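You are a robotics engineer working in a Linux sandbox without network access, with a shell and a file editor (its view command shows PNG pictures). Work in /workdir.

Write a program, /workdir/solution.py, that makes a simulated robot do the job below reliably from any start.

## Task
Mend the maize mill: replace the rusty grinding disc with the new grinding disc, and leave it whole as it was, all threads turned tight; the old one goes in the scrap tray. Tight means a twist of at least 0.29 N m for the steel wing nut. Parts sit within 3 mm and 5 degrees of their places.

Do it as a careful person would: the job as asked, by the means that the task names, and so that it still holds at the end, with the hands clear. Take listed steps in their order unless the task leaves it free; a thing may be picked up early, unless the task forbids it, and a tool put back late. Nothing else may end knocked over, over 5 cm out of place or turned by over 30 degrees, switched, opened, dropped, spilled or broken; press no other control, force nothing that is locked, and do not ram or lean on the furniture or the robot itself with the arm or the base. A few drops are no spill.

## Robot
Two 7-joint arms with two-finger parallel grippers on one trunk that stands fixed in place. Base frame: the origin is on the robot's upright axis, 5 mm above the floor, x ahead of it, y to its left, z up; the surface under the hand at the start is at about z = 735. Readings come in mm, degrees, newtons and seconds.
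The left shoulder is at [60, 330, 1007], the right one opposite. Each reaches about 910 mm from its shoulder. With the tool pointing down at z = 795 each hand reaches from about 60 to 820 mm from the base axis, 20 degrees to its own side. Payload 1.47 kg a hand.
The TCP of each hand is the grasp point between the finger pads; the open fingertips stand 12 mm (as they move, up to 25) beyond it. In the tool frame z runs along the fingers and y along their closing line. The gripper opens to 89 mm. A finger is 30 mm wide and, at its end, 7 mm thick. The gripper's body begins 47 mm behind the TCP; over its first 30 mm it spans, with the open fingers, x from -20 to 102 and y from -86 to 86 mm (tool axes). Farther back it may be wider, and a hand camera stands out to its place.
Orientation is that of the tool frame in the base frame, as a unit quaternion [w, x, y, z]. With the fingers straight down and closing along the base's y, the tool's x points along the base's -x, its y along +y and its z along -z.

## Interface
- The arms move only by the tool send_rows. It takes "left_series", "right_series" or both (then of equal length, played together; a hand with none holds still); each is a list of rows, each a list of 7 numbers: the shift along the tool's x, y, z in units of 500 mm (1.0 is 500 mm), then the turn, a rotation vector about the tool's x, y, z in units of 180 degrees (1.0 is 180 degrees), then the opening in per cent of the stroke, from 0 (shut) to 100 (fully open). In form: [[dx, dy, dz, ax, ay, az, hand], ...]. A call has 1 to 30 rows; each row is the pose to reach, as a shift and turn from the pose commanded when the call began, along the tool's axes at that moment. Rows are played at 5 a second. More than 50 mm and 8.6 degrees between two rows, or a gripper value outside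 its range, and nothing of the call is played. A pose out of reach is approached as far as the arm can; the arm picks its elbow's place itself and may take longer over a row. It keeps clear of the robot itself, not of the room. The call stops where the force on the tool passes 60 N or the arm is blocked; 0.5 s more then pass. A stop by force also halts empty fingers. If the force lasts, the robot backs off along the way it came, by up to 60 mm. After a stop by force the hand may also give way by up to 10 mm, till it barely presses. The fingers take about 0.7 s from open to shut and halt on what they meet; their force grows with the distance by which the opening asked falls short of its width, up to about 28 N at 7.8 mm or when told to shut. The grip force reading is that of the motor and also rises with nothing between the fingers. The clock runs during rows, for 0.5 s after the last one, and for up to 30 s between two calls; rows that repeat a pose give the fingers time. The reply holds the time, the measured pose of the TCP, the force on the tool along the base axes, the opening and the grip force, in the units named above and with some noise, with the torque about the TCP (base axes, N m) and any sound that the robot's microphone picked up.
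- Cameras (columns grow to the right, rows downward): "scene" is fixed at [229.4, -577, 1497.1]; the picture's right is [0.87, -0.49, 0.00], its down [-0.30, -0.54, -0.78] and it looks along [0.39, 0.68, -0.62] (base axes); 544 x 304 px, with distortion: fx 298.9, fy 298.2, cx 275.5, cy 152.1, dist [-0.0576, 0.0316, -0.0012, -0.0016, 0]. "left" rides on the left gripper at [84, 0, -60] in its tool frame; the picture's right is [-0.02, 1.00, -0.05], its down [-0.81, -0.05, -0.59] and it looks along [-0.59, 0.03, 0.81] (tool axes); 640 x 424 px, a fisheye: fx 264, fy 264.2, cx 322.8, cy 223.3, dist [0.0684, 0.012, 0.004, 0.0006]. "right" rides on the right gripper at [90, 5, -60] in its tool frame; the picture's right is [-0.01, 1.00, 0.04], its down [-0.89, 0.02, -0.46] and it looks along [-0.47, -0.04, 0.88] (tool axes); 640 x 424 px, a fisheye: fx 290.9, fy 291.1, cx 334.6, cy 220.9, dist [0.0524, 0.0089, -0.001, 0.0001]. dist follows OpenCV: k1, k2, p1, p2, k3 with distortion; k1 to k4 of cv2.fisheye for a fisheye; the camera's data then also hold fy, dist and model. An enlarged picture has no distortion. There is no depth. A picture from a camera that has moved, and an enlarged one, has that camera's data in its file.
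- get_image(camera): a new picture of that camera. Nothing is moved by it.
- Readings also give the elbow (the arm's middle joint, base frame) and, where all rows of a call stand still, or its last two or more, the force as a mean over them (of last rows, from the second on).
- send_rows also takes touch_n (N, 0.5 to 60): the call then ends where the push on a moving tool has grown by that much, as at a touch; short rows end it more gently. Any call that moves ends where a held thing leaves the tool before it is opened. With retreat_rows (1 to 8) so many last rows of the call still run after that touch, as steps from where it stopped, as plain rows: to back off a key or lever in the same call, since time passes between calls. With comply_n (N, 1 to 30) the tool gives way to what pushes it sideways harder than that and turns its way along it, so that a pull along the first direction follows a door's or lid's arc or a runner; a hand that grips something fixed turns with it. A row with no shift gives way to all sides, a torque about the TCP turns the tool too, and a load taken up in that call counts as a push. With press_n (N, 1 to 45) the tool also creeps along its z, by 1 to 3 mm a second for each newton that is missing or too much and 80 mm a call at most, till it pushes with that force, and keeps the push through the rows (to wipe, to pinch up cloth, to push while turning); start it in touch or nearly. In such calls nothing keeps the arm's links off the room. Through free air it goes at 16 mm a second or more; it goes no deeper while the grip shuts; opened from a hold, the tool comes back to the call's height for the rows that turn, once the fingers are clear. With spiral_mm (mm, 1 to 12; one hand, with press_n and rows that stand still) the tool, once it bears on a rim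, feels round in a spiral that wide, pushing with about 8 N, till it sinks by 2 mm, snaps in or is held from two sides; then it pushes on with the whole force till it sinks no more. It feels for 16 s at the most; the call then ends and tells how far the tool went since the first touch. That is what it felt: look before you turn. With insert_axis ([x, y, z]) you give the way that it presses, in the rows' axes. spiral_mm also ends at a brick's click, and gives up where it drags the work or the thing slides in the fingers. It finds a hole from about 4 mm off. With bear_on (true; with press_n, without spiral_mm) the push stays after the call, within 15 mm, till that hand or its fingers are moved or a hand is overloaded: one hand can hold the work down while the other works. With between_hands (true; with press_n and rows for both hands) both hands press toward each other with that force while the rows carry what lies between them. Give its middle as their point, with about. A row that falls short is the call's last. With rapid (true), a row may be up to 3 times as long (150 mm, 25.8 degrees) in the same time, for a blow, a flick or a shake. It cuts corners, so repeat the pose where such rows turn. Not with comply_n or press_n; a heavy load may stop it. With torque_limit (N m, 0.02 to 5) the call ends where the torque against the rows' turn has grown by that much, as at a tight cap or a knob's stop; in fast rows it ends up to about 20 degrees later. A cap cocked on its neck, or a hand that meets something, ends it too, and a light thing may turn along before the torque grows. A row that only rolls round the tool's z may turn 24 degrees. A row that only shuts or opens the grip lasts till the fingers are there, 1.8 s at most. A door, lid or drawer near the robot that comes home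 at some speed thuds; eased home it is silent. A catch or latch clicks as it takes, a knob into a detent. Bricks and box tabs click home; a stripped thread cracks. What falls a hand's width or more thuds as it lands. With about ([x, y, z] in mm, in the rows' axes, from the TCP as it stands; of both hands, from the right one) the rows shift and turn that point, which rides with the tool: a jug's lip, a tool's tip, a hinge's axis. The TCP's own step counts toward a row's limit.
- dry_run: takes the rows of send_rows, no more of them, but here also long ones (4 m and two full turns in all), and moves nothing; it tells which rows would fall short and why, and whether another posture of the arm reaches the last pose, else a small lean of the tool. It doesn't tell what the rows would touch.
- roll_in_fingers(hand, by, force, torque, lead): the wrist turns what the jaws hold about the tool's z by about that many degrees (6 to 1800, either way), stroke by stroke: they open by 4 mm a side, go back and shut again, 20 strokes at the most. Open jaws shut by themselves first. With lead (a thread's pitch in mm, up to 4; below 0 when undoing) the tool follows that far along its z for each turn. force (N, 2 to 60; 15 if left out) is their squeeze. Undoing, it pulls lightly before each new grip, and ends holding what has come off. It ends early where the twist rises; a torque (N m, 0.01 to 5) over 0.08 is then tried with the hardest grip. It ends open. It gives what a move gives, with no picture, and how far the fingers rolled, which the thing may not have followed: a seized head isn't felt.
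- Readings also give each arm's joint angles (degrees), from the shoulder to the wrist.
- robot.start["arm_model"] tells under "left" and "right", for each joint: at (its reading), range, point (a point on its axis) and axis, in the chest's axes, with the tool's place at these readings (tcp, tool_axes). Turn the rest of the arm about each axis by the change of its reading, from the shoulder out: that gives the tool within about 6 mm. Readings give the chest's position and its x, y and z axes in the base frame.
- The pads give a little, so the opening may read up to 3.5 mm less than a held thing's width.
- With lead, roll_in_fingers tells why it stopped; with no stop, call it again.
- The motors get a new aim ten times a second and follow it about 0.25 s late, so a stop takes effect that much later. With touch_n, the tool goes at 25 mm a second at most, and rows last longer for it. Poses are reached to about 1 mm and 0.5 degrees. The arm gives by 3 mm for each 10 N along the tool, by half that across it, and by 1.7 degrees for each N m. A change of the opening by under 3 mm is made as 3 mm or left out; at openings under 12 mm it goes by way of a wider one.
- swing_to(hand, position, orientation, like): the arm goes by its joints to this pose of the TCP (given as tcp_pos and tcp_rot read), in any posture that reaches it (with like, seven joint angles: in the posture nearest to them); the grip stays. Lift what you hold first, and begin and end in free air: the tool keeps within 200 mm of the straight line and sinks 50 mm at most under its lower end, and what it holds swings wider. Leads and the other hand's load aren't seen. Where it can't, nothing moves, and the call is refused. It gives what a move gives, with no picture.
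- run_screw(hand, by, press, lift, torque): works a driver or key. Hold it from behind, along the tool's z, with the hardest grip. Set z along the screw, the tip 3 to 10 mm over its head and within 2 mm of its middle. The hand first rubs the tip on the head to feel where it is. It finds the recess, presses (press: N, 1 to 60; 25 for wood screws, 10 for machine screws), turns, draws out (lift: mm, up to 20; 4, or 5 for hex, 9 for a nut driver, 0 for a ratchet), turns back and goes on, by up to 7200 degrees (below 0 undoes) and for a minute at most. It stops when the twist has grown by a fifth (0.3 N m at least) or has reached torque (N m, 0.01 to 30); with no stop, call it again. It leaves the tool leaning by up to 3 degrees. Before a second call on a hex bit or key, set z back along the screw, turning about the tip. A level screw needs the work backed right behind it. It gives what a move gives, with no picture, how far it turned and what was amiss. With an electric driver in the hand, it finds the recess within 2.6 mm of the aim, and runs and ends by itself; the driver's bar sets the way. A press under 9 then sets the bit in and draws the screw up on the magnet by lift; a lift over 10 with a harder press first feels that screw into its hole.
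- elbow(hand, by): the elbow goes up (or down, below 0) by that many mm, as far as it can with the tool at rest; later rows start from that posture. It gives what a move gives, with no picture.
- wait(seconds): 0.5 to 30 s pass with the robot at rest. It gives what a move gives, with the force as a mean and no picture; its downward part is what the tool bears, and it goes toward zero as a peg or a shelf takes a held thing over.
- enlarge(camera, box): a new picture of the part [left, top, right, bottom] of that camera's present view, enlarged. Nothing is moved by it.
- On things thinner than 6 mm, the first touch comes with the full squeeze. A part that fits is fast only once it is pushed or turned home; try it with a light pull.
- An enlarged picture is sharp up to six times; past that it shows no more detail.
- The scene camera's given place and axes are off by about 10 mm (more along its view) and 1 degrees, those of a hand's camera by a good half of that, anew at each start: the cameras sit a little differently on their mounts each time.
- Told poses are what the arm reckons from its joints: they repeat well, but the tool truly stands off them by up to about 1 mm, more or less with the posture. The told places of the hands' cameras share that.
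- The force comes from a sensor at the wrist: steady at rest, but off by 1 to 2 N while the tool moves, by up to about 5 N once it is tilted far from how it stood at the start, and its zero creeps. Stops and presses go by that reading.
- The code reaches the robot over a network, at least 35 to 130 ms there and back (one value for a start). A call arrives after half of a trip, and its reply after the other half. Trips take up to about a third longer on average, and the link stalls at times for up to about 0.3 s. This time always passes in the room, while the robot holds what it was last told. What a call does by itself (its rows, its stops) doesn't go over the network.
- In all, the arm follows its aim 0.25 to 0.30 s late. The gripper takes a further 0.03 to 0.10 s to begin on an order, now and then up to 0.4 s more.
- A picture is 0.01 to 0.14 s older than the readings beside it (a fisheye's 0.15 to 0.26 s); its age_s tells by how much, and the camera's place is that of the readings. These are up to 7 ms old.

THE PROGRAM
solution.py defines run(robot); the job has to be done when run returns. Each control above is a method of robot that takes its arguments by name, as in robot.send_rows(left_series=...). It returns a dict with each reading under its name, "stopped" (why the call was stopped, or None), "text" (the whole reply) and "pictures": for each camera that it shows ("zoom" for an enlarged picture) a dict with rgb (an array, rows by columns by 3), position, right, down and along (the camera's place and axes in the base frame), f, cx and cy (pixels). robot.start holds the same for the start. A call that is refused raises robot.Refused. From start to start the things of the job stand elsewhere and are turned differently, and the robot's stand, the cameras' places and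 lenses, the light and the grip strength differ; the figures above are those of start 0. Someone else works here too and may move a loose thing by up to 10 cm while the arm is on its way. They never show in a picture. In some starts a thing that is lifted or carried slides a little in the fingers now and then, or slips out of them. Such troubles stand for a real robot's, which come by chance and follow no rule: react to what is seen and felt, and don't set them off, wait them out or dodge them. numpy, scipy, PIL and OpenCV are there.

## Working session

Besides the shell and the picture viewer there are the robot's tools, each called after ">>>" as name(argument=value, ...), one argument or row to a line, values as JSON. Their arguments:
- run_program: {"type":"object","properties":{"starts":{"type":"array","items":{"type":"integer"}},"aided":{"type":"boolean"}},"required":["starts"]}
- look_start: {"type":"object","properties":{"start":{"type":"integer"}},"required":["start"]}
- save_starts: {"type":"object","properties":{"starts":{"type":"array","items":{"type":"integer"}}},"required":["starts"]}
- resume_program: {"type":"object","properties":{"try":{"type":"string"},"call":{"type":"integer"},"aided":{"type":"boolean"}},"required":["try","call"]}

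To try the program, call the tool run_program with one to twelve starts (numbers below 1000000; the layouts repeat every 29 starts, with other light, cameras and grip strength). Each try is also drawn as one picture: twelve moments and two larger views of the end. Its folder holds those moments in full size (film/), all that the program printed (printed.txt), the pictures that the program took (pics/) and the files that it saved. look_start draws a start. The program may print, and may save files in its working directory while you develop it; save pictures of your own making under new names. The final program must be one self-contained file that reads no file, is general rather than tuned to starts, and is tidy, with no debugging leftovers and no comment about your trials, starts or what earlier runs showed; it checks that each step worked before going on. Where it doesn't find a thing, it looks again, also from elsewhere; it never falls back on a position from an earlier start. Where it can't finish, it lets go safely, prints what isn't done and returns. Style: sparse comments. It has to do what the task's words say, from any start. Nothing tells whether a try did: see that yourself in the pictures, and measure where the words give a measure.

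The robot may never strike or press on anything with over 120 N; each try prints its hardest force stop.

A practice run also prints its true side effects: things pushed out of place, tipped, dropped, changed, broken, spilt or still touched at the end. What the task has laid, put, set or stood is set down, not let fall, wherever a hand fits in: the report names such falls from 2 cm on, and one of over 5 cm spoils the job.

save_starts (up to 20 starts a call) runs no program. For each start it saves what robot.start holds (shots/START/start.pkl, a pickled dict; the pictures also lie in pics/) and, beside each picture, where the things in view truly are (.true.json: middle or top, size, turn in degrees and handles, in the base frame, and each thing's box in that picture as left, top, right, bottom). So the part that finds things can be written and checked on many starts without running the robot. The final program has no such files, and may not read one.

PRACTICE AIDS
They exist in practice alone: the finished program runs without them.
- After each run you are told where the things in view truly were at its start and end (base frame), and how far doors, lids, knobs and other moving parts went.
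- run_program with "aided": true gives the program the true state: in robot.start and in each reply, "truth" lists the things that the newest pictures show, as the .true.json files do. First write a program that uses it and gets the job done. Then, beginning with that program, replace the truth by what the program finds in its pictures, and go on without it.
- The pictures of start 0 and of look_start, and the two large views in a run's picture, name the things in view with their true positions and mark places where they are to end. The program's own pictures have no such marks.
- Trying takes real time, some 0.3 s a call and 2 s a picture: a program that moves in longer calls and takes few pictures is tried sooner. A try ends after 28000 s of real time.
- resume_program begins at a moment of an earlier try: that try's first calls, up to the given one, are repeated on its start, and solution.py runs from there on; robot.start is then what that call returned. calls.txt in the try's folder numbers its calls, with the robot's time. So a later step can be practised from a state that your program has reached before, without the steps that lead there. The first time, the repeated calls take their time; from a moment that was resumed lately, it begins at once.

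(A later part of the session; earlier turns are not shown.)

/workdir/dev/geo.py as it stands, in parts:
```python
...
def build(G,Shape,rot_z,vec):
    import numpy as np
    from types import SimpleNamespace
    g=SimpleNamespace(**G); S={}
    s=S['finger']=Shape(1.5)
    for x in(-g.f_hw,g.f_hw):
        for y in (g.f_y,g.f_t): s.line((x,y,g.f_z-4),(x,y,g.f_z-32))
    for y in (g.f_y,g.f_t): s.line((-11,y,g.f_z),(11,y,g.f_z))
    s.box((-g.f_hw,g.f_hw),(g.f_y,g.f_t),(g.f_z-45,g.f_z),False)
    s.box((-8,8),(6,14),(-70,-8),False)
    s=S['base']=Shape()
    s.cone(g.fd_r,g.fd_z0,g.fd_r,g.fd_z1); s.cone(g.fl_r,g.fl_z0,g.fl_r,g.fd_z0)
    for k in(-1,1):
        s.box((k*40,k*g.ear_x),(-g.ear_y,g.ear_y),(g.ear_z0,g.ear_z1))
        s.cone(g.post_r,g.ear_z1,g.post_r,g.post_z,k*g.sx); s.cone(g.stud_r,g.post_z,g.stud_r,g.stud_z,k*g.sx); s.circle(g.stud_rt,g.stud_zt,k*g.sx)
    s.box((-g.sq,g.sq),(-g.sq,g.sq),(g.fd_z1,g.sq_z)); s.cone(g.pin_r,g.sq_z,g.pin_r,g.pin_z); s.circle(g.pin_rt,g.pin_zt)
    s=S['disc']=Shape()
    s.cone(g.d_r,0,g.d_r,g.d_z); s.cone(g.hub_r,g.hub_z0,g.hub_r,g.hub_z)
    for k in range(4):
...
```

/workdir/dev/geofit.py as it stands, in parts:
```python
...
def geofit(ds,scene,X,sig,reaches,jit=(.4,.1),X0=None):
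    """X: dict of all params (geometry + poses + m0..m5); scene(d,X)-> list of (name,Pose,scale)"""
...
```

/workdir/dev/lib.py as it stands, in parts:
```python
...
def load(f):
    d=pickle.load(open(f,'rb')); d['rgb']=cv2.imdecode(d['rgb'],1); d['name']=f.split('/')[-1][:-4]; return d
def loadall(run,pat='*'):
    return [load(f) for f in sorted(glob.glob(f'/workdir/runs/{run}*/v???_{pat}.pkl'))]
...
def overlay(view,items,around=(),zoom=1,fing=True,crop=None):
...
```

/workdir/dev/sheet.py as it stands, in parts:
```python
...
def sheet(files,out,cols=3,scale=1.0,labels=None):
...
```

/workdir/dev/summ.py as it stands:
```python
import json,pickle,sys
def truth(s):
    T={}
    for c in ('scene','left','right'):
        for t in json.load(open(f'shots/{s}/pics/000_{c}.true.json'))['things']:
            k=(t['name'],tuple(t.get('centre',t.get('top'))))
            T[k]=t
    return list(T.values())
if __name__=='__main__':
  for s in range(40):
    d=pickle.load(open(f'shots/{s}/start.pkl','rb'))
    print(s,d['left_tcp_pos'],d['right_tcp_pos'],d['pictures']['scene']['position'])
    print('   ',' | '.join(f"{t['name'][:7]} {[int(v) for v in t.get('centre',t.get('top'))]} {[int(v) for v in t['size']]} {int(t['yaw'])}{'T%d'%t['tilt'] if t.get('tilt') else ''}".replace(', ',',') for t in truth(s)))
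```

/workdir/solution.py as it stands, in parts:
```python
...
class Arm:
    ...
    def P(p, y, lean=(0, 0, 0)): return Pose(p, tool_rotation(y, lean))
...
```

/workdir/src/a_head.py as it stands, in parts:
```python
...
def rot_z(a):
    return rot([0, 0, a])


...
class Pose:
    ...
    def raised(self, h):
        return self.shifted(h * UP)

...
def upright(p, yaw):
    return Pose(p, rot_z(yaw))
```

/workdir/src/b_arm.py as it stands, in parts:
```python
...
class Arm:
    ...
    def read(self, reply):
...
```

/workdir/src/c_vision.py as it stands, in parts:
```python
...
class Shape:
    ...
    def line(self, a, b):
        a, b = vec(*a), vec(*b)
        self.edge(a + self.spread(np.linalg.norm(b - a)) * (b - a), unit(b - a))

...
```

>>> run_program(
  starts=[0,1,2,3,8,11,13,16,20,22,28,39],
  aided=true,
)

```text
start 0: the program ran to its end; ended at 67 s after 47 calls; force stops 0; side effects: none; picture: runs/007_start0/film.png
truly, at the start (base frame, mm): new grinding disc middle [625.0, 311.0, 747.0], turned -102.0 degrees; brass thrust cup middle [656.0, 82.0, 887.0], turned -93.0 degrees; mill bridge middle [656.0, 82.0, 914.0], turned -93.0 degrees; steel wing nut middle [584.0, 87.0, 918.0], turned -93.0 degrees; steel wing nut middle [728.0, 78.0, 919.0], turned -158.0 degrees; rusty grinding disc middle [656.0, 82.0, 866.0], turned -93.0 degrees; scrap top [636.0, -217.0, 739.0], turned -96.0 degrees
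truly, at the end (base frame, mm): new grinding disc middle [625.0, 311.0, 747.0], turned -102.0 degrees; brass thrust cup middle [656.0, 82.0, 887.0], turned -93.0 degrees; mill bridge middle [656.0, 82.0, 914.0], turned -93.0 degrees; steel wing nut middle [584.0, 87.0, 918.0], turned -93.0 degrees; steel wing nut middle [728.0, 78.0, 919.0], turned -158.0 degrees; rusty grinding disc middle [656.0, 82.0, 866.0], turned -93.0 degrees; scrap top [636.0, -217.0, 739.0], turned -96.0 degrees; tin of peaches middle [417.0, 412.0, 794.0], turned -134.0 degrees
[73.0, -24.1, -42.1, 111.5, -16.0, 87.0, 24.5] [  69.1  421.  1290.2]
elbow [ 429.6  200.4 1099.9] res [-0.4  0.4 -0.1] [0.   0.   0.13] w 88.3 f [-0.5 -0.3 -0.4] m [ 0.06 -0.07  0.  ] q4,7 111.8 21.0 None ['left hand out of reach, approached as far as the arm can: row 1'] time_s: 55.0
[63.8, -21.3, -35.6, 111.8, -12.3, 85.9, 21.0] [  58.   403.1 1295.1]
[ 429.3   99.7 1049.7]

start 1: the program ran to its end; ended at 55 s after 40 calls; force stops 0; side effects: none; picture: runs/007_start1/film.png
truly, at the start (base frame, mm): new grinding disc middle [534.0, 101.0, 758.0], turned -101.0 degrees; brass thrust cup middle [649.0, 14.0, 890.0], turned -88.0 degrees; mill bridge middle [649.0, 14.0, 916.0], turned -88.0 degrees; steel wing nut middle [581.0, 12.0, 922.0], turned 70.0 degrees; steel wing nut middle [717.0, 16.0, 920.0], turned -88.0 degrees; rusty grinding disc middle [649.0, 14.0, 870.0], turned -88.0 degrees; scrap top [529.0, -307.0, 752.0], turned -74.0 degrees
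truly, at the end (base frame, mm): new grinding disc middle [534.0, 101.0, 758.0], turned -101.0 degrees; brass thrust cup middle [649.0, 14.0, 890.0], turned -88.0 degrees; mill bridge middle [649.0, 14.0, 916.0], turned -88.0 degrees; steel wing nut middle [581.0, 12.0, 922.0], turned 70.0 degrees; steel wing nut middle [717.0, 16.0, 920.0], turned -88.0 degrees; rusty grinding disc middle [649.0, 14.0, 870.0], turned -88.0 degrees; scrap top [529.0, -307.0, 752.0], turned -74.0 degrees; scrap tray middle [529.0, -307.0, 762.0], turned -74.0 degrees
[85.5, -29.5, -49.6, 110.8, -22.1, 89.6, 30.2] [  91.3  447.9 1279. ]
elbow [ 429.3  199.5 1099.5] res [-0.7 -0.5 -0.5] [0.13 0.22 0.02] w 88.8 f [ 0.1 -0.3  0.2] m [0.03 0.02 0.  ] q4,7 111.9 11.5 None ['left hand out of reach, approached as far as the arm can: row 1'] time_s: 54.9
[28.5, -16.5, -7.5, 111.9, -2.2, 84.6, 11.5] [  33.9  352.  1302.8]

start 2: the program crashed; ended at 16 s after 13 calls; force stops 0; side effects: none; picture: runs/007_start2/film.png
truly, at the start (base frame, mm): new grinding disc middle [464.0, 495.0, 751.0], turned 23.0 degrees; brass thrust cup middle [579.0, 209.0, 877.0], turned -86.0 degrees; mill bridge middle [579.0, 209.0, 901.0], turned -86.0 degrees; steel wing nut middle [514.0, 204.0, 907.0], turned 109.0 degrees; steel wing nut middle [644.0, 214.0, 905.0], turned 60.0 degrees; rusty grinding disc middle [579.0, 209.0, 858.0], turned -86.0 degrees; scrap top [681.0, -72.0, 744.0], turned -74.0 degrees
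truly, at the end (base frame, mm): new grinding disc middle [464.0, 495.0, 751.0], turned 23.0 degrees; brass thrust cup middle [579.0, 209.0, 877.0], turned -86.0 degrees; mill bridge middle [579.0, 209.0, 901.0], turned -86.0 degrees; steel wing nut middle [514.0, 204.0, 907.0], turned 109.0 degrees; steel wing nut middle [644.0, 214.0, 905.0], turned 60.0 degrees; rusty grinding disc middle [579.0, 209.0, 858.0], turned -86.0 degrees; scrap top [681.0, -72.0, 744.0], turned -74.0 degrees
Traceback (most recent call last):
  File "solution.py", line 220, in run
    go(a, P(p, y)); snap(a, 'survey')
    ~~^^^^^^^^^^^^
  File "solution.py", line 216, in go
    a.move(p, hold=1)
    ~~~~~~^^^^^^^^^^^
  File "solution.py", line 181, in move
    return self.play(steps + [last] * hold, **options)
           ~~~~~~~~~^^^^^^^^^^^^^^^^^^^^^^^^^^^^^^^^^^
  File "solution.py", line 163, in play
    self.read(self.robot.send_rows(**{self.side + '_series': rows}, **options))
              ~~~~~~~~~~~~~~~~~~~~^^^^^^^^^^^^^^^^^^^^^^^^^^^^^^^^^^^^^^^^^^^^
Refused: row 1 steps farther than a row can; nothing moved

start 3: the program ran to its end; ended at 55 s after 40 calls; force stops 0; side effects: none; picture: runs/007_start3/film.png
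truly, at the start (base frame, mm): new grinding disc middle [737.0, 180.0, 754.0], turned 107.0 degrees; brass thrust cup middle [636.0, 11.0, 878.0], turned -96.0 degrees; mill bridge middle [636.0, 11.0, 902.0], turned -96.0 degrees; steel wing nut middle [573.0, 18.0, 906.0], turned -96.0 degrees; steel wing nut middle [700.0, 5.0, 906.0], turned -96.0 degrees; rusty grinding disc middle [636.0, 11.0, 859.0], turned -96.0 degrees; scrap top [604.0, -235.0, 748.0], turned -100.0 degrees; toilet roll middle [569.0, 281.0, 792.0], turned -72.0 degrees
truly, at the end (base frame, mm): new grinding disc middle [737.0, 180.0, 754.0], turned 107.0 degrees; brass thrust cup middle [636.0, 11.0, 878.0], turned -96.0 degrees; mill bridge middle [636.0, 11.0, 902.0], turned -96.0 degrees; steel wing nut middle [573.0, 18.0, 906.0], turned -96.0 degrees; steel wing nut middle [700.0, 5.0, 906.0], turned -96.0 degrees; rusty grinding disc middle [636.0, 11.0, 859.0], turned -96.0 degrees; scrap top [604.0, -235.0, 748.0], turned -100.0 degrees; toilet roll middle [569.0, 281.0, 792.0], turned -72.0 degrees
[119.7, 39.0, -125.3, 109.8, 31.0, 94.6, -19.9] [  16.9  169.  1254. ]
elbow [ 429.4  200.6 1100. ] res [-0.6  0.6  0. ] [0.   0.   0.02] w 88.7 f [0.1 0.3 0.1] m [-0.05  0.01  0.  ] q4,7 111.8 -0.2 None ['left hand out of reach, approached as far as the arm can: row 1'] time_s: 54.9
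[160.8, 19.9, -148.7, 111.8, 10.2, 85.5, -0.2] [  15.   285.1 1297.9]

start 8: the program ran to its end; ended at 54 s after 40 calls; force stops 0; side effects: none; picture: runs/007_start8/film.png
truly, at the start (base frame, mm): new grinding disc middle [805.0, 92.0, 748.0], turned 180.0 degrees; brass thrust cup middle [638.0, 103.0, 887.0], turned -96.0 degrees; mill bridge middle [638.0, 103.0, 914.0], turned -96.0 degrees; steel wing nut middle [567.0, 111.0, 918.0], turned -96.0 degrees; steel wing nut middle [709.0, 96.0, 918.0], turned -96.0 degrees; rusty grinding disc middle [638.0, 103.0, 866.0], turned -96.0 degrees; scrap top [744.0, -160.0, 740.0], turned -59.0 degrees
truly, at the end (base frame, mm): new grinding disc middle [805.0, 92.0, 748.0], turned 180.0 degrees; brass thrust cup middle [638.0, 103.0, 887.0], turned -96.0 degrees; mill bridge middle [638.0, 103.0, 914.0], turned -96.0 degrees; steel wing nut middle [567.0, 111.0, 918.0], turned -96.0 degrees; steel wing nut middle [709.0, 96.0, 918.0], turned -96.0 degrees; rusty grinding disc middle [638.0, 103.0, 866.0], turned -96.0 degrees; scrap top [744.0, -160.0, 740.0], turned -59.0 degrees; press pillar middle [576.0, 264.0, 782.0], turned -168.0 degrees
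[97.9, -38.0, -54.4, 109.8, -30.2, 94.1, 37.7] [ 124.1  478.9 1257.1]
elbow [ 429.9  199.5 1100. ] res [-0.1 -0.5  0. ] [ 0.12  0.1  -0.1 ] w 89.0 f [ 0.1 -0.3  0.1] m [0.04 0.02 0.  ] q4,7 111.7 16.5 None ['left hand out of reach, approached as far as the arm can: row 1'] time_s: 53.8
[49.3, -18.2, -24.5, 111.7, -7.6, 85.1, 16.5] [  45.9  379.  1300.2]

start 11: the program ran to its end; ended at 55 s after 40 calls; force stops 0; side effects: none; picture: runs/007_start11/film.png
truly, at the start (base frame, mm): new grinding disc middle [457.0, 132.0, 752.0], turned 114.0 degrees; brass thrust cup middle [644.0, 135.0, 884.0], turned -93.0 degrees; mill bridge middle [644.0, 135.0, 910.0], turned -93.0 degrees; steel wing nut middle [576.0, 139.0, 914.0], turned -93.0 degrees; steel wing nut middle [712.0, 132.0, 914.0], turned -93.0 degrees; rusty grinding disc middle [644.0, 135.0, 864.0], turned -93.0 degrees; scrap top [698.0, -193.0, 745.0], turned -91.0 degrees; jar of honey middle [589.0, 319.0, 794.0], turned -67.0 degrees
truly, at the end (base frame, mm): new grinding disc middle [457.0, 132.0, 752.0], turned 114.0 degrees; brass thrust cup middle [644.0, 135.0, 884.0], turned -93.0 degrees; mill bridge middle [644.0, 135.0, 910.0], turned -93.0 degrees; steel wing nut middle [576.0, 139.0, 914.0], turned -93.0 degrees; steel wing nut middle [712.0, 132.0, 914.0], turned -93.0 degrees; rusty grinding disc middle [644.0, 135.0, 864.0], turned -93.0 degrees; scrap top [698.0, -193.0, 745.0], turned -91.0 degrees; jar of honey middle [589.0, 319.0, 794.0], turned -67.0 degrees
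[90.5, -32.4, -52.0, 110.4, -25.0, 91.0, 33.0] [ 102.  459. 1272.]
elbow [ 430.1  200.  1100.1] res [0.1 0.  0.1] [0.12 0.1  0.13] w 88.7 f [-0.3  0.2 -0.1] m [-0.03 -0.04  0.01] q4,7 111.5 20.4 None ['left hand out of reach, approached as far as the arm can: row 1'] time_s: 55.4
[62.2, -20.6, -34.5, 111.5, -11.6, 85.9, 20.4] [  57.1  399.  1296.1]

start 13: the program ran to its end; ended at 56 s after 40 calls; force stops 0; side effects: none; picture: runs/007_start13/film.png
truly, at the start (base frame, mm): new grinding disc middle [593.0, 332.0, 754.0], turned -130.0 degrees; brass thrust cup middle [633.0, 162.0, 883.0], turned -90.0 degrees; mill bridge middle [633.0, 162.0, 909.0], turned -90.0 degrees; steel wing nut middle [566.0, 162.0, 914.0], turned -33.0 degrees; steel wing nut middle [699.0, 163.0, 912.0], turned -90.0 degrees; rusty grinding disc middle [633.0, 162.0, 864.0], turned -90.0 degrees; scrap top [579.0, -135.0, 748.0], turned -111.0 degrees; bottle of bleach middle [428.0, 459.0, 873.0], turned -44.0 degrees
truly, at the end (base frame, mm): new grinding disc middle [593.0, 332.0, 754.0], turned -130.0 degrees; brass thrust cup middle [633.0, 162.0, 883.0], turned -90.0 degrees; mill bridge middle [633.0, 162.0, 909.0], turned -90.0 degrees; steel wing nut middle [566.0, 162.0, 914.0], turned -33.0 degrees; steel wing nut middle [699.0, 163.0, 912.0], turned -90.0 degrees; rusty grinding disc middle [633.0, 162.0, 864.0], turned -90.0 degrees; scrap top [579.0, -135.0, 748.0], turned -111.0 degrees; bottle of bleach middle [428.0, 459.0, 873.0], turned -44.0 degrees; box of flan powder middle [603.0, -374.0, 793.0], turned -95.0 degrees
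[120.8, 38.1, -125.5, 109.9, 30.3, 94.1, -19.0] [  16.   173.  1255.9]
elbow [ 430.4  200.2 1099.9] res [ 0.4  0.2 -0.1] [-0.11  0.01  0.13] w 88.4 f [ 0.1  0.2 -0.2] m [-0.02  0.01  0.  ] q4,7 111.4 -4.5 None ['left hand out of reach, approached as far as the arm can: row 1'] time_s: 56.4
[148.0, 23.1, -139.4, 111.4, 14.9, 86.7, -4.5] [  12.1  260.1 1292.2]

start 16: the program ran to its end; ended at 58 s after 40 calls; force stops 0; side effects: none; picture: runs/007_start16/film.png
truly, at the start (base frame, mm): new grinding disc middle [781.0, 27.0, 742.0], turned -115.0 degrees; brass thrust cup middle [619.0, 126.0, 867.0], turned -86.0 degrees; mill bridge middle [619.0, 126.0, 892.0], turned -86.0 degrees; steel wing nut middle [555.0, 122.0, 895.0], turned -86.0 degrees; steel wing nut middle [684.0, 131.0, 895.0], turned -86.0 degrees; rusty grinding disc middle [619.0, 126.0, 848.0], turned -86.0 degrees; scrap top [593.0, -161.0, 735.0], turned -64.0 degrees
truly, at the end (base frame, mm): new grinding disc middle [781.0, 27.0, 742.0], turned -115.0 degrees; brass thrust cup middle [619.0, 126.0, 867.0], turned -86.0 degrees; mill bridge middle [619.0, 126.0, 892.0], turned -86.0 degrees; steel wing nut middle [555.0, 122.0, 895.0], turned -86.0 degrees; steel wing nut middle [684.0, 131.0, 895.0], turned -86.0 degrees; rusty grinding disc middle [619.0, 126.0, 848.0], turned -86.0 degrees; scrap top [593.0, -161.0, 735.0], turned -64.0 degrees
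[116.2, 42.5, -124.8, 109.7, 34.0, 96.5, -22.5] [  20.8  153.1 1242.9]
elbow [ 429.6  200.5 1099.5] res [-0.4  0.5 -0.5] [-0.01 -0.11  0.13] w 88.8 f [0.1 0.3 0.3] m [-0.04  0.02  0.02] q4,7 112.0 0.9 None ['left hand out of reach, approached as far as the arm can: row 1'] time_s: 57.7
[164.7, 19.3, -151.7, 112.0, 9.0, 85.1, 0.9] [  15.   292.2 1299. ]

start 20: the program ran to its end; ended at 53 s after 40 calls; force stops 0; side effects: none; picture: runs/007_start20/film.png
truly, at the start (base frame, mm): new grinding disc middle [483.0, 413.0, 747.0], turned -45.0 degrees; brass thrust cup middle [663.0, 130.0, 883.0], turned -85.0 degrees; mill bridge middle [663.0, 130.0, 910.0], turned -85.0 degrees; steel wing nut middle [593.0, 124.0, 915.0], turned 7.0 degrees; steel wing nut middle [733.0, 136.0, 916.0], turned 44.0 degrees; rusty grinding disc middle [663.0, 130.0, 863.0], turned -85.0 degrees; scrap top [709.0, -222.0, 739.0], turned -91.0 degrees; press pillar middle [616.0, 266.0, 781.0], turned 146.0 degrees
truly, at the end (base frame, mm): new grinding disc middle [483.0, 413.0, 747.0], turned -45.0 degrees; brass thrust cup middle [663.0, 130.0, 883.0], turned -85.0 degrees; mill bridge middle [663.0, 130.0, 910.0], turned -85.0 degrees; steel wing nut middle [593.0, 124.0, 915.0], turned 7.0 degrees; steel wing nut middle [733.0, 136.0, 916.0], turned 44.0 degrees; rusty grinding disc middle [663.0, 130.0, 863.0], turned -85.0 degrees; scrap top [709.0, -222.0, 739.0], turned -91.0 degrees; press pillar middle [616.0, 266.0, 781.0], turned 146.0 degrees
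[105.6, 53.0, -124.7, 108.1, 42.7, 104.3, -30.5] [  42.9  109.9 1206.8]
elbow [ 430.2  200.6 1100. ] res [0.2 0.6 0. ] [-0.11  0.01  0.24] w 88.8 f [-0.1  0.1  0. ] m [ 0.   -0.01  0.01] q4,7 111.5 -4.3 None ['left hand out of reach, approached as far as the arm can: row 1'] time_s: 53.2
[148.8, 22.9, -140.0, 111.5, 14.6, 86.6, -4.3] [  12.1  260.9 1293.1]

start 22: the program ran to its end; ended at 53 s after 40 calls; force stops 0; side effects: none; picture: runs/007_start22/film.png
truly, at the start (base frame, mm): new grinding disc middle [386.0, 69.0, 743.0], turned -63.0 degrees; brass thrust cup middle [601.0, 144.0, 865.0], turned -92.0 degrees; mill bridge middle [601.0, 144.0, 889.0], turned -92.0 degrees; steel wing nut middle [538.0, 147.0, 893.0], turned -92.0 degrees; steel wing nut middle [663.0, 142.0, 893.0], turned 86.0 degrees; rusty grinding disc middle [601.0, 144.0, 847.0], turned -92.0 degrees; scrap top [686.0, -114.0, 737.0], turned -52.0 degrees
truly, at the end (base frame, mm): new grinding disc middle [386.0, 69.0, 743.0], turned -63.0 degrees; brass thrust cup middle [601.0, 144.0, 865.0], turned -92.0 degrees; mill bridge middle [601.0, 144.0, 889.0], turned -92.0 degrees; steel wing nut middle [538.0, 147.0, 893.0], turned -92.0 degrees; steel wing nut middle [663.0, 142.0, 893.0], turned 86.0 degrees; rusty grinding disc middle [601.0, 144.0, 847.0], turned -92.0 degrees; scrap top [686.0, -114.0, 737.0], turned -52.0 degrees; toilet roll middle [567.0, 455.0, 780.0], turned -32.0 degrees
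[80.0, -26.6, -46.6, 111.0, -19.2, 88.3, 27.3] [  80.2  434.  1285. ]
elbow [ 430.1  200.1 1099.9] res [ 0.1  0.1 -0.1] [ 0.23 -0.02  0.02] w 88.8 f [ 0.3 -0.1 -0.1] m [0.01 0.05 0.01] q4,7 111.7 17.4 None ['left hand out of reach, approached as far as the arm can: row 1'] time_s: 53.4
[52.3, -18.7, -26.9, 111.7, -8.6, 85.2, 17.4] [  48.   383.9 1300.1]

start 28: the program ran to its end; ended at 55 s after 40 calls; force stops 0; side effects: none; picture: runs/007_start28/film.png
truly, at the start (base frame, mm): new grinding disc middle [472.0, -119.0, 743.0], turned -79.0 degrees; brass thrust cup middle [626.0, -28.0, 872.0], turned -96.0 degrees; mill bridge middle [626.0, -28.0, 897.0], turned -96.0 degrees; steel wing nut middle [560.0, -20.0, 902.0], turned -1.0 degrees; steel wing nut middle [692.0, -35.0, 901.0], turned -96.0 degrees; rusty grinding disc middle [626.0, -28.0, 852.0], turned -96.0 degrees; scrap top [534.0, -360.0, 736.0], turned -63.0 degrees; toilet roll middle [624.0, 177.0, 779.0], turned -65.0 degrees
truly, at the end (base frame, mm): new grinding disc middle [472.0, -119.0, 743.0], turned -79.0 degrees; brass thrust cup middle [626.0, -28.0, 872.0], turned -96.0 degrees; mill bridge middle [626.0, -28.0, 897.0], turned -96.0 degrees; steel wing nut middle [560.0, -20.0, 902.0], turned -1.0 degrees; steel wing nut middle [692.0, -35.0, 901.0], turned -96.0 degrees; rusty grinding disc middle [626.0, -28.0, 852.0], turned -96.0 degrees; scrap top [534.0, -360.0, 736.0], turned -63.0 degrees; toilet roll middle [624.0, 177.0, 779.0], turned -65.0 degrees; scrap tray middle [534.0, -360.0, 746.0], turned -63.0 degrees
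[37.9, -17.2, -15.5, 111.9, -4.5, 84.7, 13.5] [  39.   364.  1301.9]
elbow [ 429.7  200.5 1100.3] res [-0.3  0.5  0.3] [ 0.   0.  -0.1] w 88.8 f [0.1 0.1 0.1] m [-0.02  0.01  0.  ] q4,7 111.9 13.5 None ['left hand out of reach, approached as far as the arm can: row 1'] time_s: 54.8
[37.9, -17.2, -15.5, 111.9, -4.5, 84.7, 13.5] [  39.   364.  1301.9]

start 39: the program ran to its end; ended at 53 s after 40 calls; force stops 0; side effects: none; picture: runs/007_start39/film.png
truly, at the start (base frame, mm): new grinding disc middle [448.0, 241.0, 751.0], turned 63.0 degrees; brass thrust cup middle [627.0, 64.0, 894.0], turned -89.0 degrees; mill bridge middle [627.0, 64.0, 921.0], turned -89.0 degrees; steel wing nut middle [554.0, 63.0, 926.0], turned -89.0 degrees; steel wing nut middle [701.0, 65.0, 926.0], turned -89.0 degrees; rusty grinding disc middle [627.0, 64.0, 872.0], turned -89.0 degrees; scrap top [651.0, -233.0, 743.0], turned -74.0 degrees; green plastic beaker middle [499.0, 414.0, 787.0], turned -86.0 degrees
truly, at the end (base frame, mm): new grinding disc middle [448.0, 241.0, 751.0], turned 63.0 degrees; brass thrust cup middle [627.0, 64.0, 894.0], turned -89.0 degrees; mill bridge middle [627.0, 64.0, 921.0], turned -89.0 degrees; steel wing nut middle [554.0, 63.0, 926.0], turned -89.0 degrees; steel wing nut middle [701.0, 65.0, 926.0], turned -89.0 degrees; rusty grinding disc middle [627.0, 64.0, 872.0], turned -89.0 degrees; scrap top [651.0, -233.0, 743.0], turned -74.0 degrees; box of flan powder middle [504.0, -487.0, 789.0], turned 4.0 degrees; green plastic beaker middle [499.0, 414.0, 787.0], turned -86.0 degrees
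[103.0, -42.8, -55.4, 109.5, -34.4, 96.9, 41.8] [ 142.1  493.  1242. ]
elbow [ 429.9  199.6 1099.3] res [-0.1 -0.4 -0.7] [ 0.23 -0.02  0.13] w 88.8 f [ 0.1 -0.2  0.1] m [0.03 0.01 0.01] q4,7 111.8 19.5 None ['left hand out of reach, approached as far as the arm can: row 1'] time_s: 53.2
[59.0, -20.0, -32.1, 111.8, -10.6, 85.5, 19.5] [  53.8  394.  1298.1]
```

```bash
cd /workdir/dev; cat > cal.py <<'E'
from geofit import *
import os
os.chdir('/workdir')
from summ import truth
G=json.load(open('dev/X.json'))
def scene2(d,X):
    if 'fing' in d['name']: return []
    s=X['s']; M=upright((X['x'],X['y'],X['zc']-155*s),X['yaw'])
    o=[('base',M,s),('disc',M.raised(s*X['zd']),s),('cup',M.raised(s*(X['zd']+X['hub_z'])),s),('bridge',M.raised(s*X['post_z']),s)]
    for i,q in enumerate((-1,1)): o.append(('nut',M*Pose((q*X['sx']*s,0,s*(X['post_z']+X['b_z'])+X[f'nz{i}']),rot_z(X[f'na{i}']-X['yaw'])),s))
    return o
import io,contextlib
ims=[]
for st in (0,1,3,8,11,13,16,20,22,28,39):
    ds=[d for d in loadall(f'007_start{st}/') if ('full' in d['name'] or 'fing' in d['name']) and d['side']=='left'] if 0 else [load(f) for f in sorted(glob.glob(f'runs/007_start{st}/v*_f*.pkl'))][:-1]
    T=truth(st); br=[t for t in T if 'bridge' in t['name']][0]; nu=sorted([t for t in T if 'nut' in t['name']],key=lambda t:t['centre'][0]); nd=[t for t in T if 'new' in t['name']][0]
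    s=br['size'][1]/160
    X=dict(G); P=dict(s=s,x=br['centre'][0],y=br['centre'][1],zc=np.mean(br['foot_top_z'])-14*s,yaw=br['yaw']+90,na0=nu[0]['yaw'],na1=nu[1]['yaw'],nz0=1,nz1=1,**{f'm{i}':0 for i in range(7)}); X.update(P); X0=dict(X)
    ps={k:3. for k in P}; ps.update(s=.05,m0=5,m1=5,m2=5,m6=.02)
    with contextlib.redirect_stdout(io.StringIO()):
        geofit(ds[:5],scene2,X,{f'm{i}':ps[f'm{i}'] for i in range(6)},(14,8,4),(.01,.001),X0)
        V,I,jv=geofit(ds,scene2,X,{**ps,'f_hw':2,'f_y':2,'f_z':2,'f_t':2},(4,2,1.5,1),(.3,.05),X0)
    print(st,'s %.4f'%(X['s']/s),'dxyz',np.array([X[k]-P[k] for k in('x','y','zc','yaw')]),'m',np.array([X[f'm{i}'] for i in range(6)]),'%.4f'%X['m6'],'fing',np.array([X[k] for k in('f_hw','f_y','f_t','f_z')]),'h/s %.1f'%((np.mean(br['foot_top_z'])-nd['foot_top_z'][0])/s),'sp/s %.1f'%(np.hypot(*(np.array(nu[0]['centre'])-nu[1]['centre'])[:2])/s))
    if st==1: ims=[overlay(V[i],I[i]) for i in(5,6,7)]
ims+=[load(f)['rgb'][...,::-1] for f in sorted(glob.glob('runs/007_start0/v*hand.pkl'))]
sheet(ims,'dev/s.jpg',3)
E
python3 cal.py
```

```text
0 s 1.0058 dxyz [ 0.05  0.55  0.23 -0.54] m [ 9.29  3.25 -2.39  0.79 -0.11  0.29] 0.0001 fing [16.44  0.58  6.47  1.73] h/s 168.9 sp/s 135.8
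1 s 1.0012 dxyz [ 0.25  0.77  1.74 -0.49] m [-0.32 -3.32 12.24  0.31  1.06  0.44] 0.0046 fing [14.72 -0.    2.03 -0.57] h/s 168.0 sp/s 136.1
3 s 1.0043 dxyz [0.17 0.35 0.88 0.02] m [-7.95 -0.14  8.18  0.24 -0.07  0.6 ] 0.0041 fing [15.54  0.2   7.01  0.49] h/s 168.5 sp/s 136.2
8 s 1.0002 dxyz [-2.22 -0.54  1.49 -0.17] m [ 0.68  3.06 -2.    0.33 -0.11 -0.49] 0.0004 fing [16.07  0.31  6.69  0.25] h/s 168.6 sp/s 136.0
11 s 1.0041 dxyz [ 0.34  0.48 -0.26  0.09] m [ 3.72  5.17 -0.88  0.64  0.11 -0.06] 0.0035 fing [15.91  0.31  6.73  1.78] h/s 169.0 sp/s 136.2
13 s 0.9864 dxyz [-1.11  0.53  1.43  0.08] m [ 1.36  0.42  5.44  0.19 -0.15 -0.03] 0.0023 fing [16.41  0.03  6.23  2.19] h/s 168.7 sp/s 135.5
16 s 1.0044 dxyz [-0.26  0.2   1.13 -0.15] m [-1.15  3.87  3.36 -0.51 -0.09  0.62] 0.0021 fing [16.17  0.31  6.74  0.21] h/s 168.9 sp/s 136.1
20 s 1.0115 dxyz [0.29 0.3  0.76 0.05] m [ 1.49 -3.41  4.42  0.12 -0.1  -0.35] 0.0015 fing [14.76  0.07  7.38 -0.5 ] h/s 169.7 sp/s 136.3
22 s 1.0091 dxyz [-0.83  0.78 -2.6   0.01] m [ 3.69  1.23 10.26 -0.23 -0.66  0.13] 0.0027 fing [15.15  0.02  7.1   2.54] h/s 169.2 sp/s 135.2
28 s 0.9944 dxyz [-0.54  0.41  1.27 -0.45] m [-4.31 -0.8  -0.07 -0.12 -0.12  0.62] 0.0045 fing [15.09 -0.09  6.94  0.34] h/s 168.2 sp/s 135.4
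39 s 1.0162 dxyz [ 0.63  0.63 -3.03 -0.58] m [ 1.96 10.78  0.03  0.22 -0.39  0.56] 0.0003 fing [16.91  0.49  6.65  2.5 ] h/s 168.8 sp/s 136.0
```

View /workdir/dev/s.jpg

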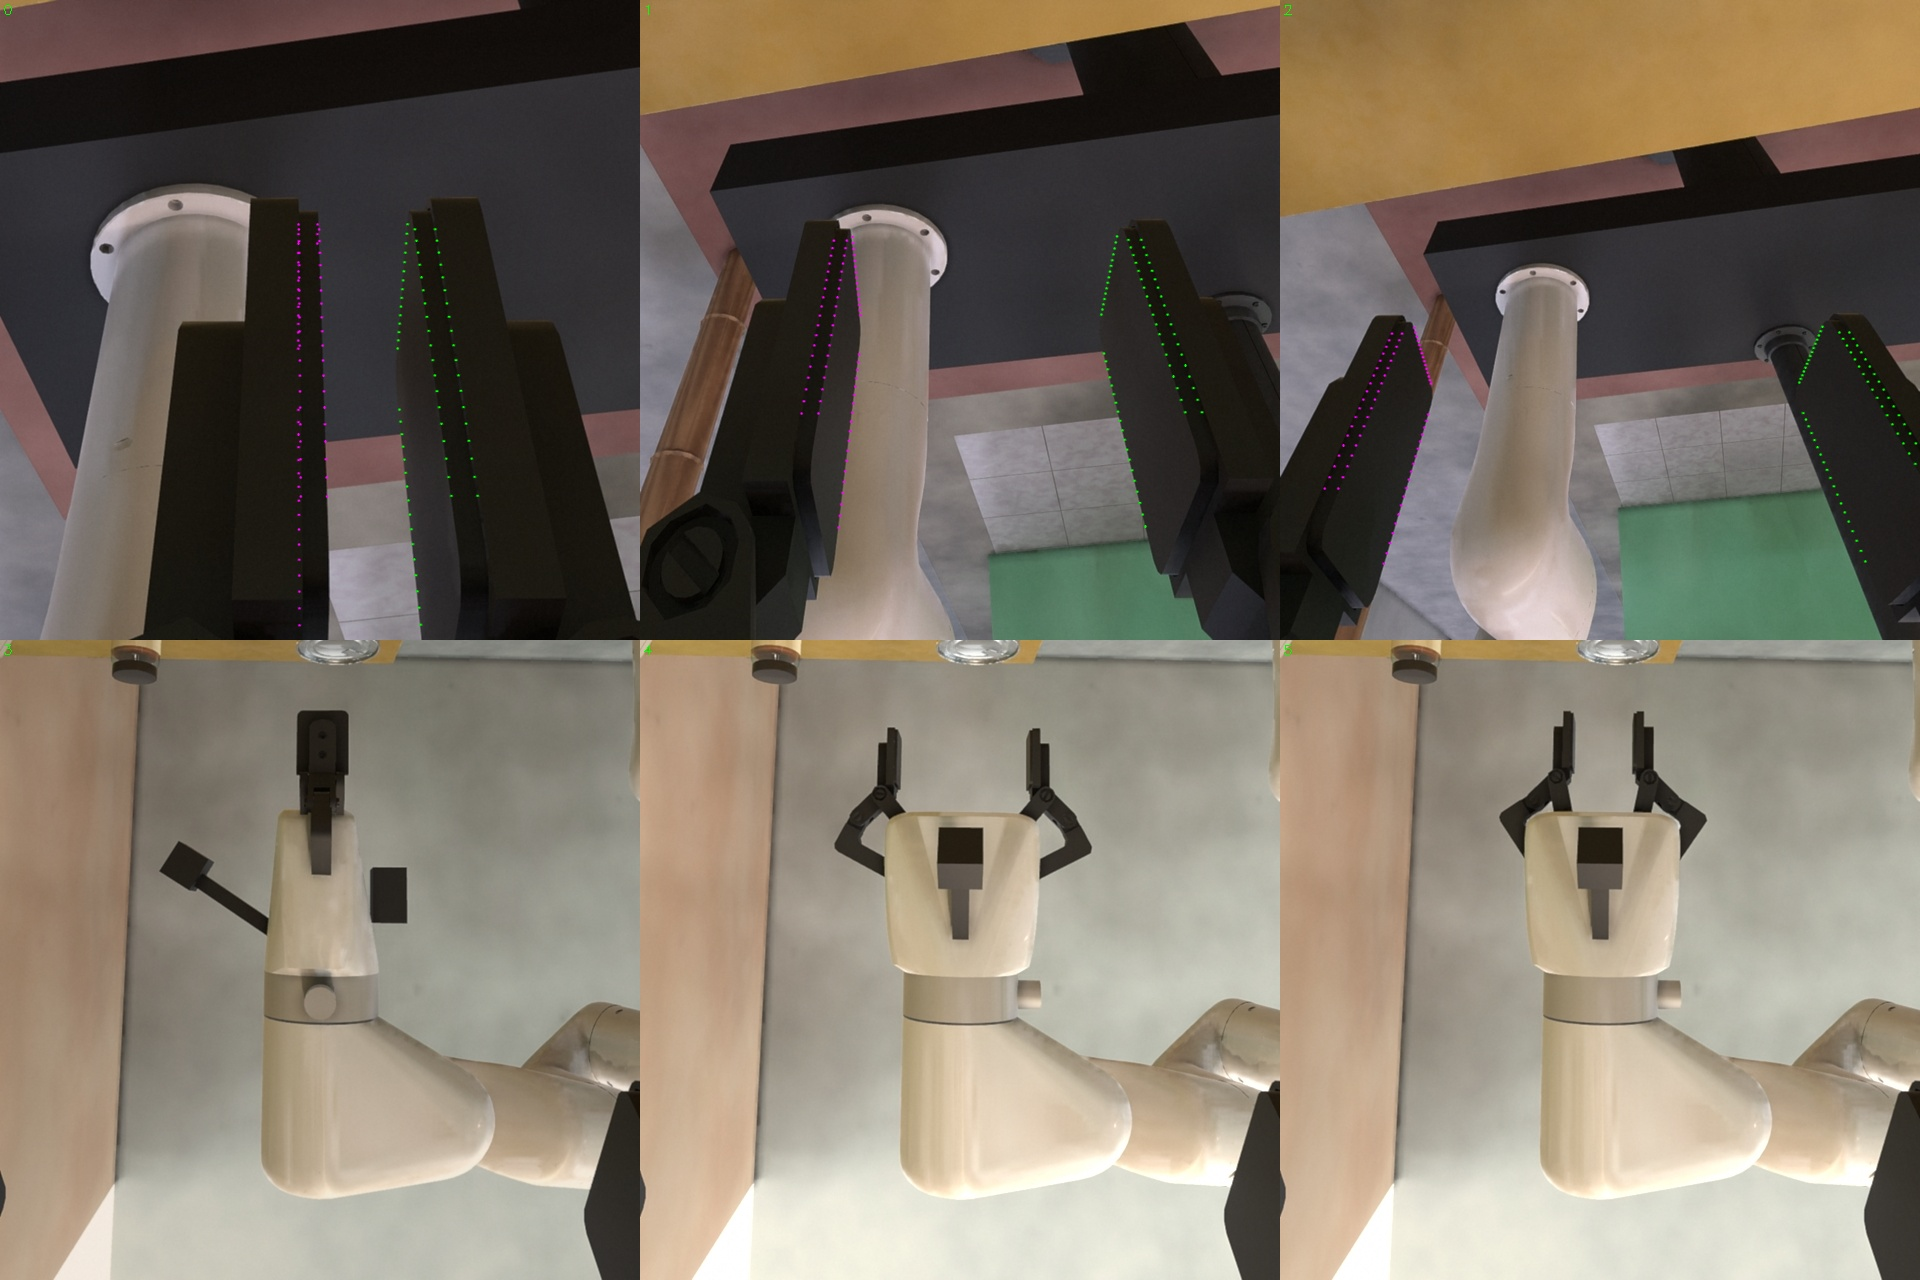

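```bash
cd /workdir/dev; python3 - <<'E'
s=open('geo.py').read()
a=s.index("    for x in(-g.f_hw"); b=s.index("    s=S['base']")
s=s[:a]+'''    s.line((-g.f_hw,g.f_y,-4),(-g.f_hw,g.f_y,-32)); s.line((-11,g.f_y,g.f_z),(11,g.f_y,g.f_z))
    s.line((16,g.f_t,-4),(16,g.f_t,-12)); s.line((8,g.f_k,-14),(8,g.f_k,-34))
    s.spacing=.4; s.line((14.8,2.7,g.f_c),(14.8,6.3,g.f_c))
    s.box((-15,15),(.5,6.5),(-40,-1.5),False)
    s.box((-7.5,7.5),(6,12.5),(-70,-12),False)
'''+s[b:]
open('geo.py','w').write(s)
s=open('cal.py').read()
s=s.replace("G=json.load(open('dev/X.json'))","""G=json.load(open('dev/X.json'))
for k in geo.G0:
    if k[:2] in('fd','fl','ea','po','st','sq','pi') and '_z' in k: G[k]=140+(G[k]-140.3)*1.014
    else: G[k]*=1.014
G.update(sx=68.,zd=111.8,f_hw=15.,f_y=0.,f_z=0.,f_t=7.,f_k=13.5,f_c=-.3,pin_r=4.8,pin_z=141.,w0r=8.,w0z=1.,w1r=20.7,w2r=20.3); GS=[]; FK=['f_y','f_z','f_t','f_k','f_c']""")
s=s.replace("ps.update(s=.05,m0=5,m1=5,m2=5,m6=.02)","ps.update(s=.001,m0=8,m1=8,m2=8,m6=0,zc=.1)")
s=s.replace("zc=np.mean(br['foot_top_z'])-14*s","zc=np.mean([np.mean(br['foot_top_z'])-168.7*s,br['centre'][2]-168.7*s,nd['centre'][2]-11*s,nd['foot_top_z'][0]])+155*s")
s=s.replace("{**ps,'f_hw':2,'f_y':2,'f_z':2,'f_t':2},(4,2,1.5,1),(.3,.05),X0)","{**ps,**{k:1. for k in FK}},(4,2,1.5,1),(.4,.1),X0)\n        V,I,jv=geofit(ds,scene2,X,{**{k:.3 for k in geo.G0},'zd':.3,**ps,**{k:1. for k in FK},'sx':0,'f_hw':0,'post_z':0},(1.2,1,1),(.4,.1),X0); GS.append(X)")
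s=s.replace("('f_hw','f_y','f_t','f_z')","FK").replace("'h/s %.1f'%((np.mean(br['foot_top_z'])-nd['foot_top_z'][0])/s),","jv.std(0))#")
s=s.replace("    T=truth(st)","    for d in ds: d['width']=88.7 if d['width']>87.5 else d['width']\n    T=truth(st)")
s=s[:s.index("ims+=")]+"""sheet(ims,'dev/s.jpg',3,.8)
M={k:round(float(np.median([X[k] for X in GS])),2) for k in list(geo.G0)+FK+['zd']}; print(M); json.dump(M,open('dev/G.json','w'))
"""
open('cal2.py','w').write(s)
E
python3 cal2.py
```

```text
  File "/workdir/dev/cal2.py", line 29
    print(st,'s %.4f'%(X['s']/s),'dxyz',np.array([X[k]-P[k] for k in('x','y','zc','yaw')]),'m',np.array([X[f'm{i}'] for i in range(6)]),'%.4f'%X['m6'],'fing',np.array([X[k] for k inFK]),jv.std(0))#'sp/s %.1f'%(np.hypot(*(np.array(nu[0]['centre'])-nu[1]['centre'])[:2])/s))
                                                                                                                                                                                   ^^^^
SyntaxError: 'in' expected after for-loop variables
```

View /workdir/dev/s.jpg

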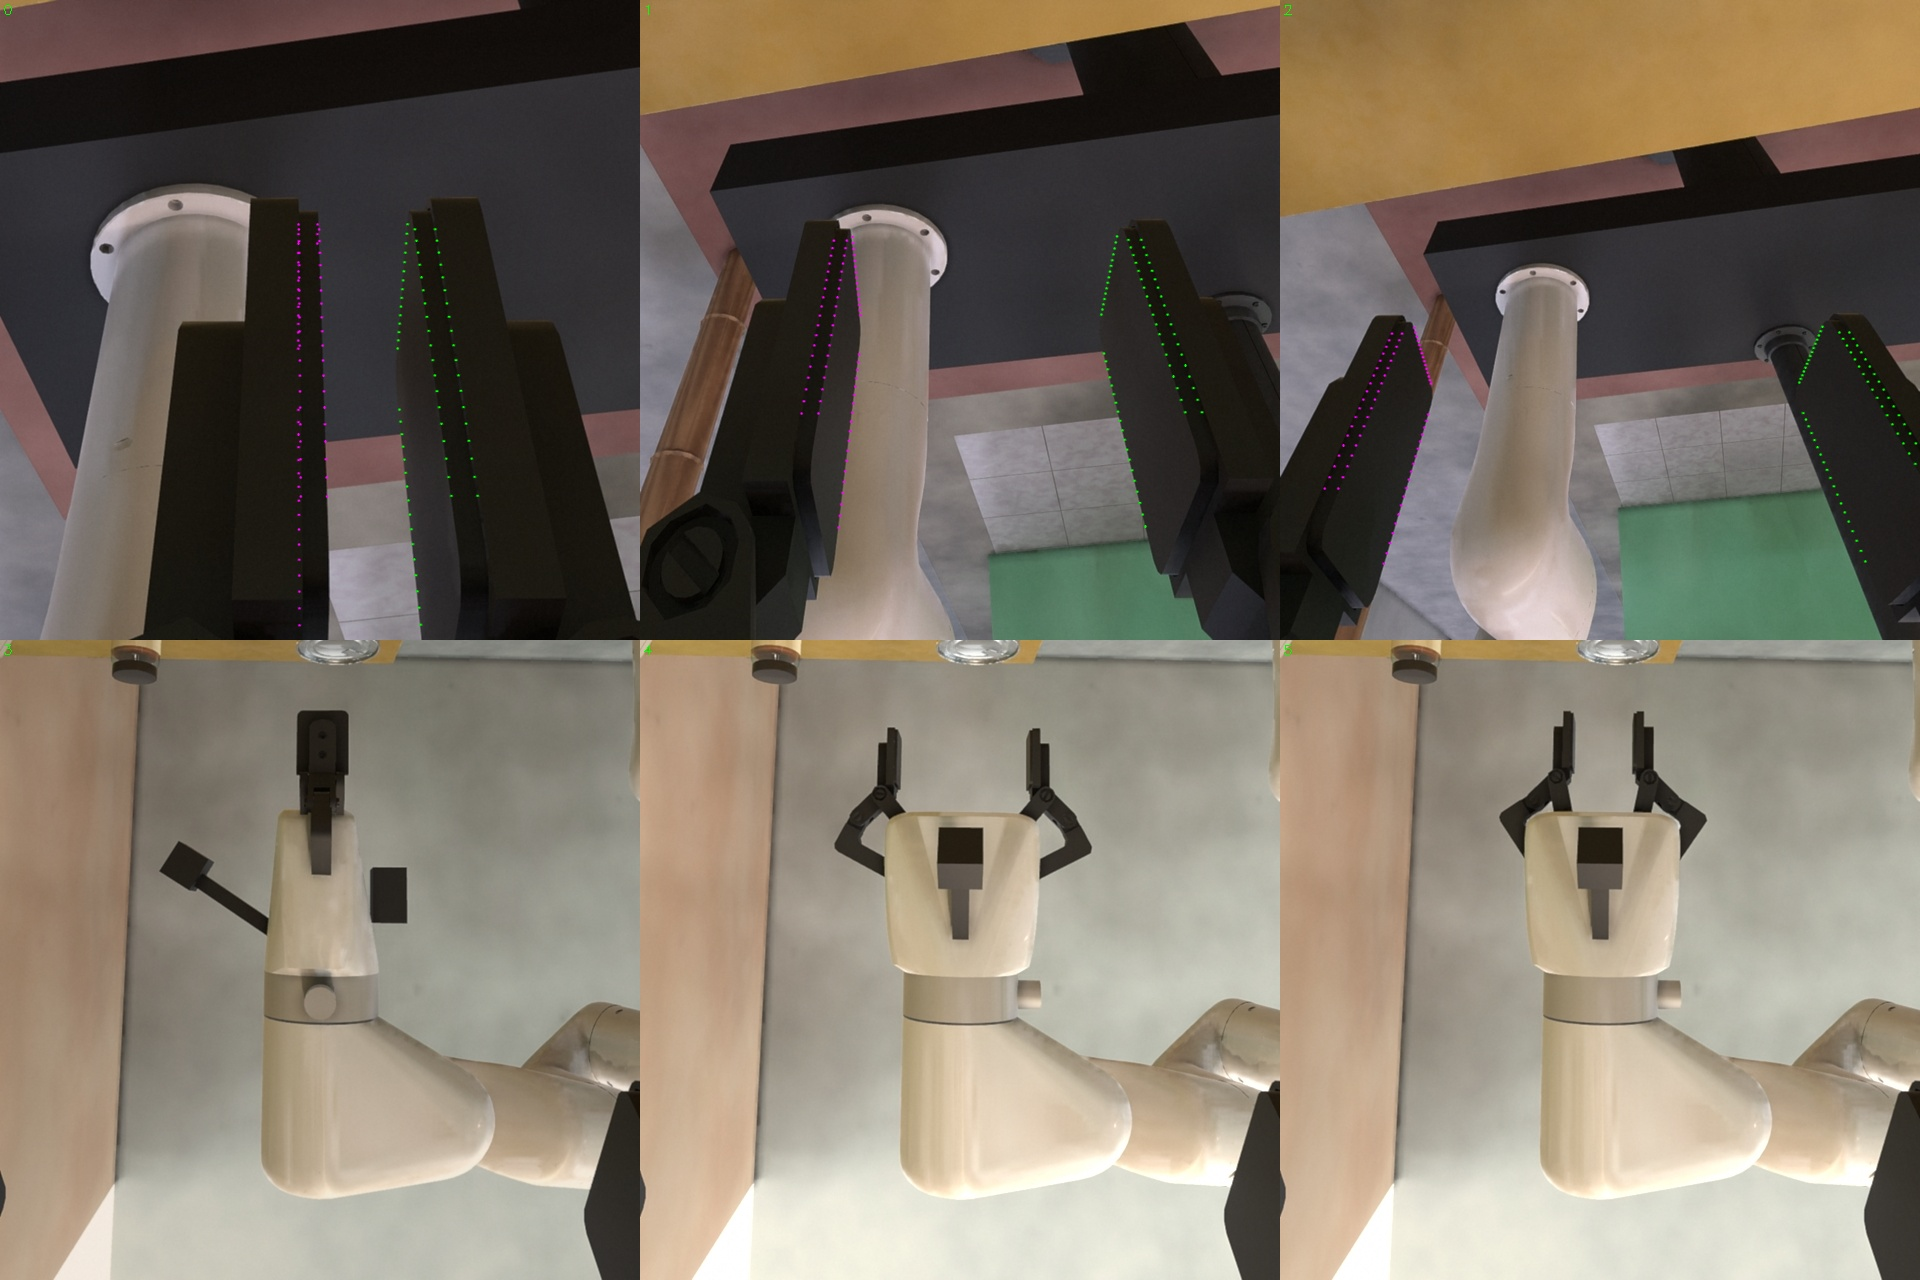

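```bash
cd /workdir/dev; sed -i 's/inFK/in FK/' cal2.py; python3 cal2.py
```

```text
0 s 1.0002 dxyz [ 0.26  0.55 -0.01 -0.43] m [10.27  3.04 -3.72  0.75 -0.13  0.19] 0.0000 fing [ 0.14 -0.32  6.96 13.89 -0.23] [0.1  0.13 0.11 0.02 0.03 0.04]
1 s 0.9994 dxyz [ 0.45  0.5   0.   -0.53] m [ 0.41 -3.33 12.28  0.28  1.04  0.49] 0.0000 fing [ 0.13 -0.81  7.06 14.01 -0.88] [0.25 0.35 0.22 0.04 0.03 0.05]
3 s 0.9999 dxyz [ 0.34  0.29 -0.    0.01] m [-7.33 -0.21  7.76  0.21 -0.09  0.6 ] 0.0000 fing [ 0.16 -0.42  7.1  14.04 -0.46] [0.15 0.15 0.21 0.05 0.03 0.04]
8 s 0.9995 dxyz [-1.87 -0.89 -0.01 -0.27] m [ 1.6   3.05 -3.21  0.26 -0.03 -0.41] 0.0000 fing [ 0.18 -1.45  7.13 14.03 -1.49] [0.2  0.17 0.1  0.04 0.03 0.06]
11 s 1.0001 dxyz [0.52 0.48 0.   0.16] m [ 4.29  5.39 -2.6   0.66  0.09 -0.12] 0.0000 fing [ 1.21  1.17  7.26 14.22 -0.5 ] [0.12 0.15 0.09 0.03 0.05 0.05]
13 s 0.9993 dxyz [-0.49  0.21 -0.01  0.26] m [ 3.58 -0.08  2.09  0.13 -0.19 -0.21] 0.0000 fing [ 0.12 -1.04  7.03 13.99 -1.38] [0.19 0.27 0.16 0.02 0.02 0.03]Traceback (most recent call last):
  File "/workdir/dev/cal2.py", line 28, in <module>
    V,I,jv=geofit(ds,scene2,X,{**{k:.3 for k in geo.G0},'zd':.3,**ps,**{k:1. for k in FK},'sx':0,'f_hw':0,'post_z':0},(1.2,1,1),(.4,.1),X0); GS.append(X)
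           ~~~~~~^^^^^^^^^^^^^^^^^^^^^^^^^^^^^^^^^^^^^^^^^^^^^^^^^^^^^^^^^^^^^^^^^^^^^^^^^^^^^^^^^^^^^^^^^^^^^^^^^^^^^^^^^^^^^^^^^^^^^^^^^^
  File "/workdir/dev/geofit.py", line 48, in geofit
    it,p,t=o[vi][ii]; J[:,ki]=np.sum((it.world(p[keep])-f[0])*f[1],1)/1e-3
                                               ~^^^^^^
IndexError: boolean index did not match indexed array along axis 0; size of axis is 1428 but size of corresponding boolean axis is 1438
```

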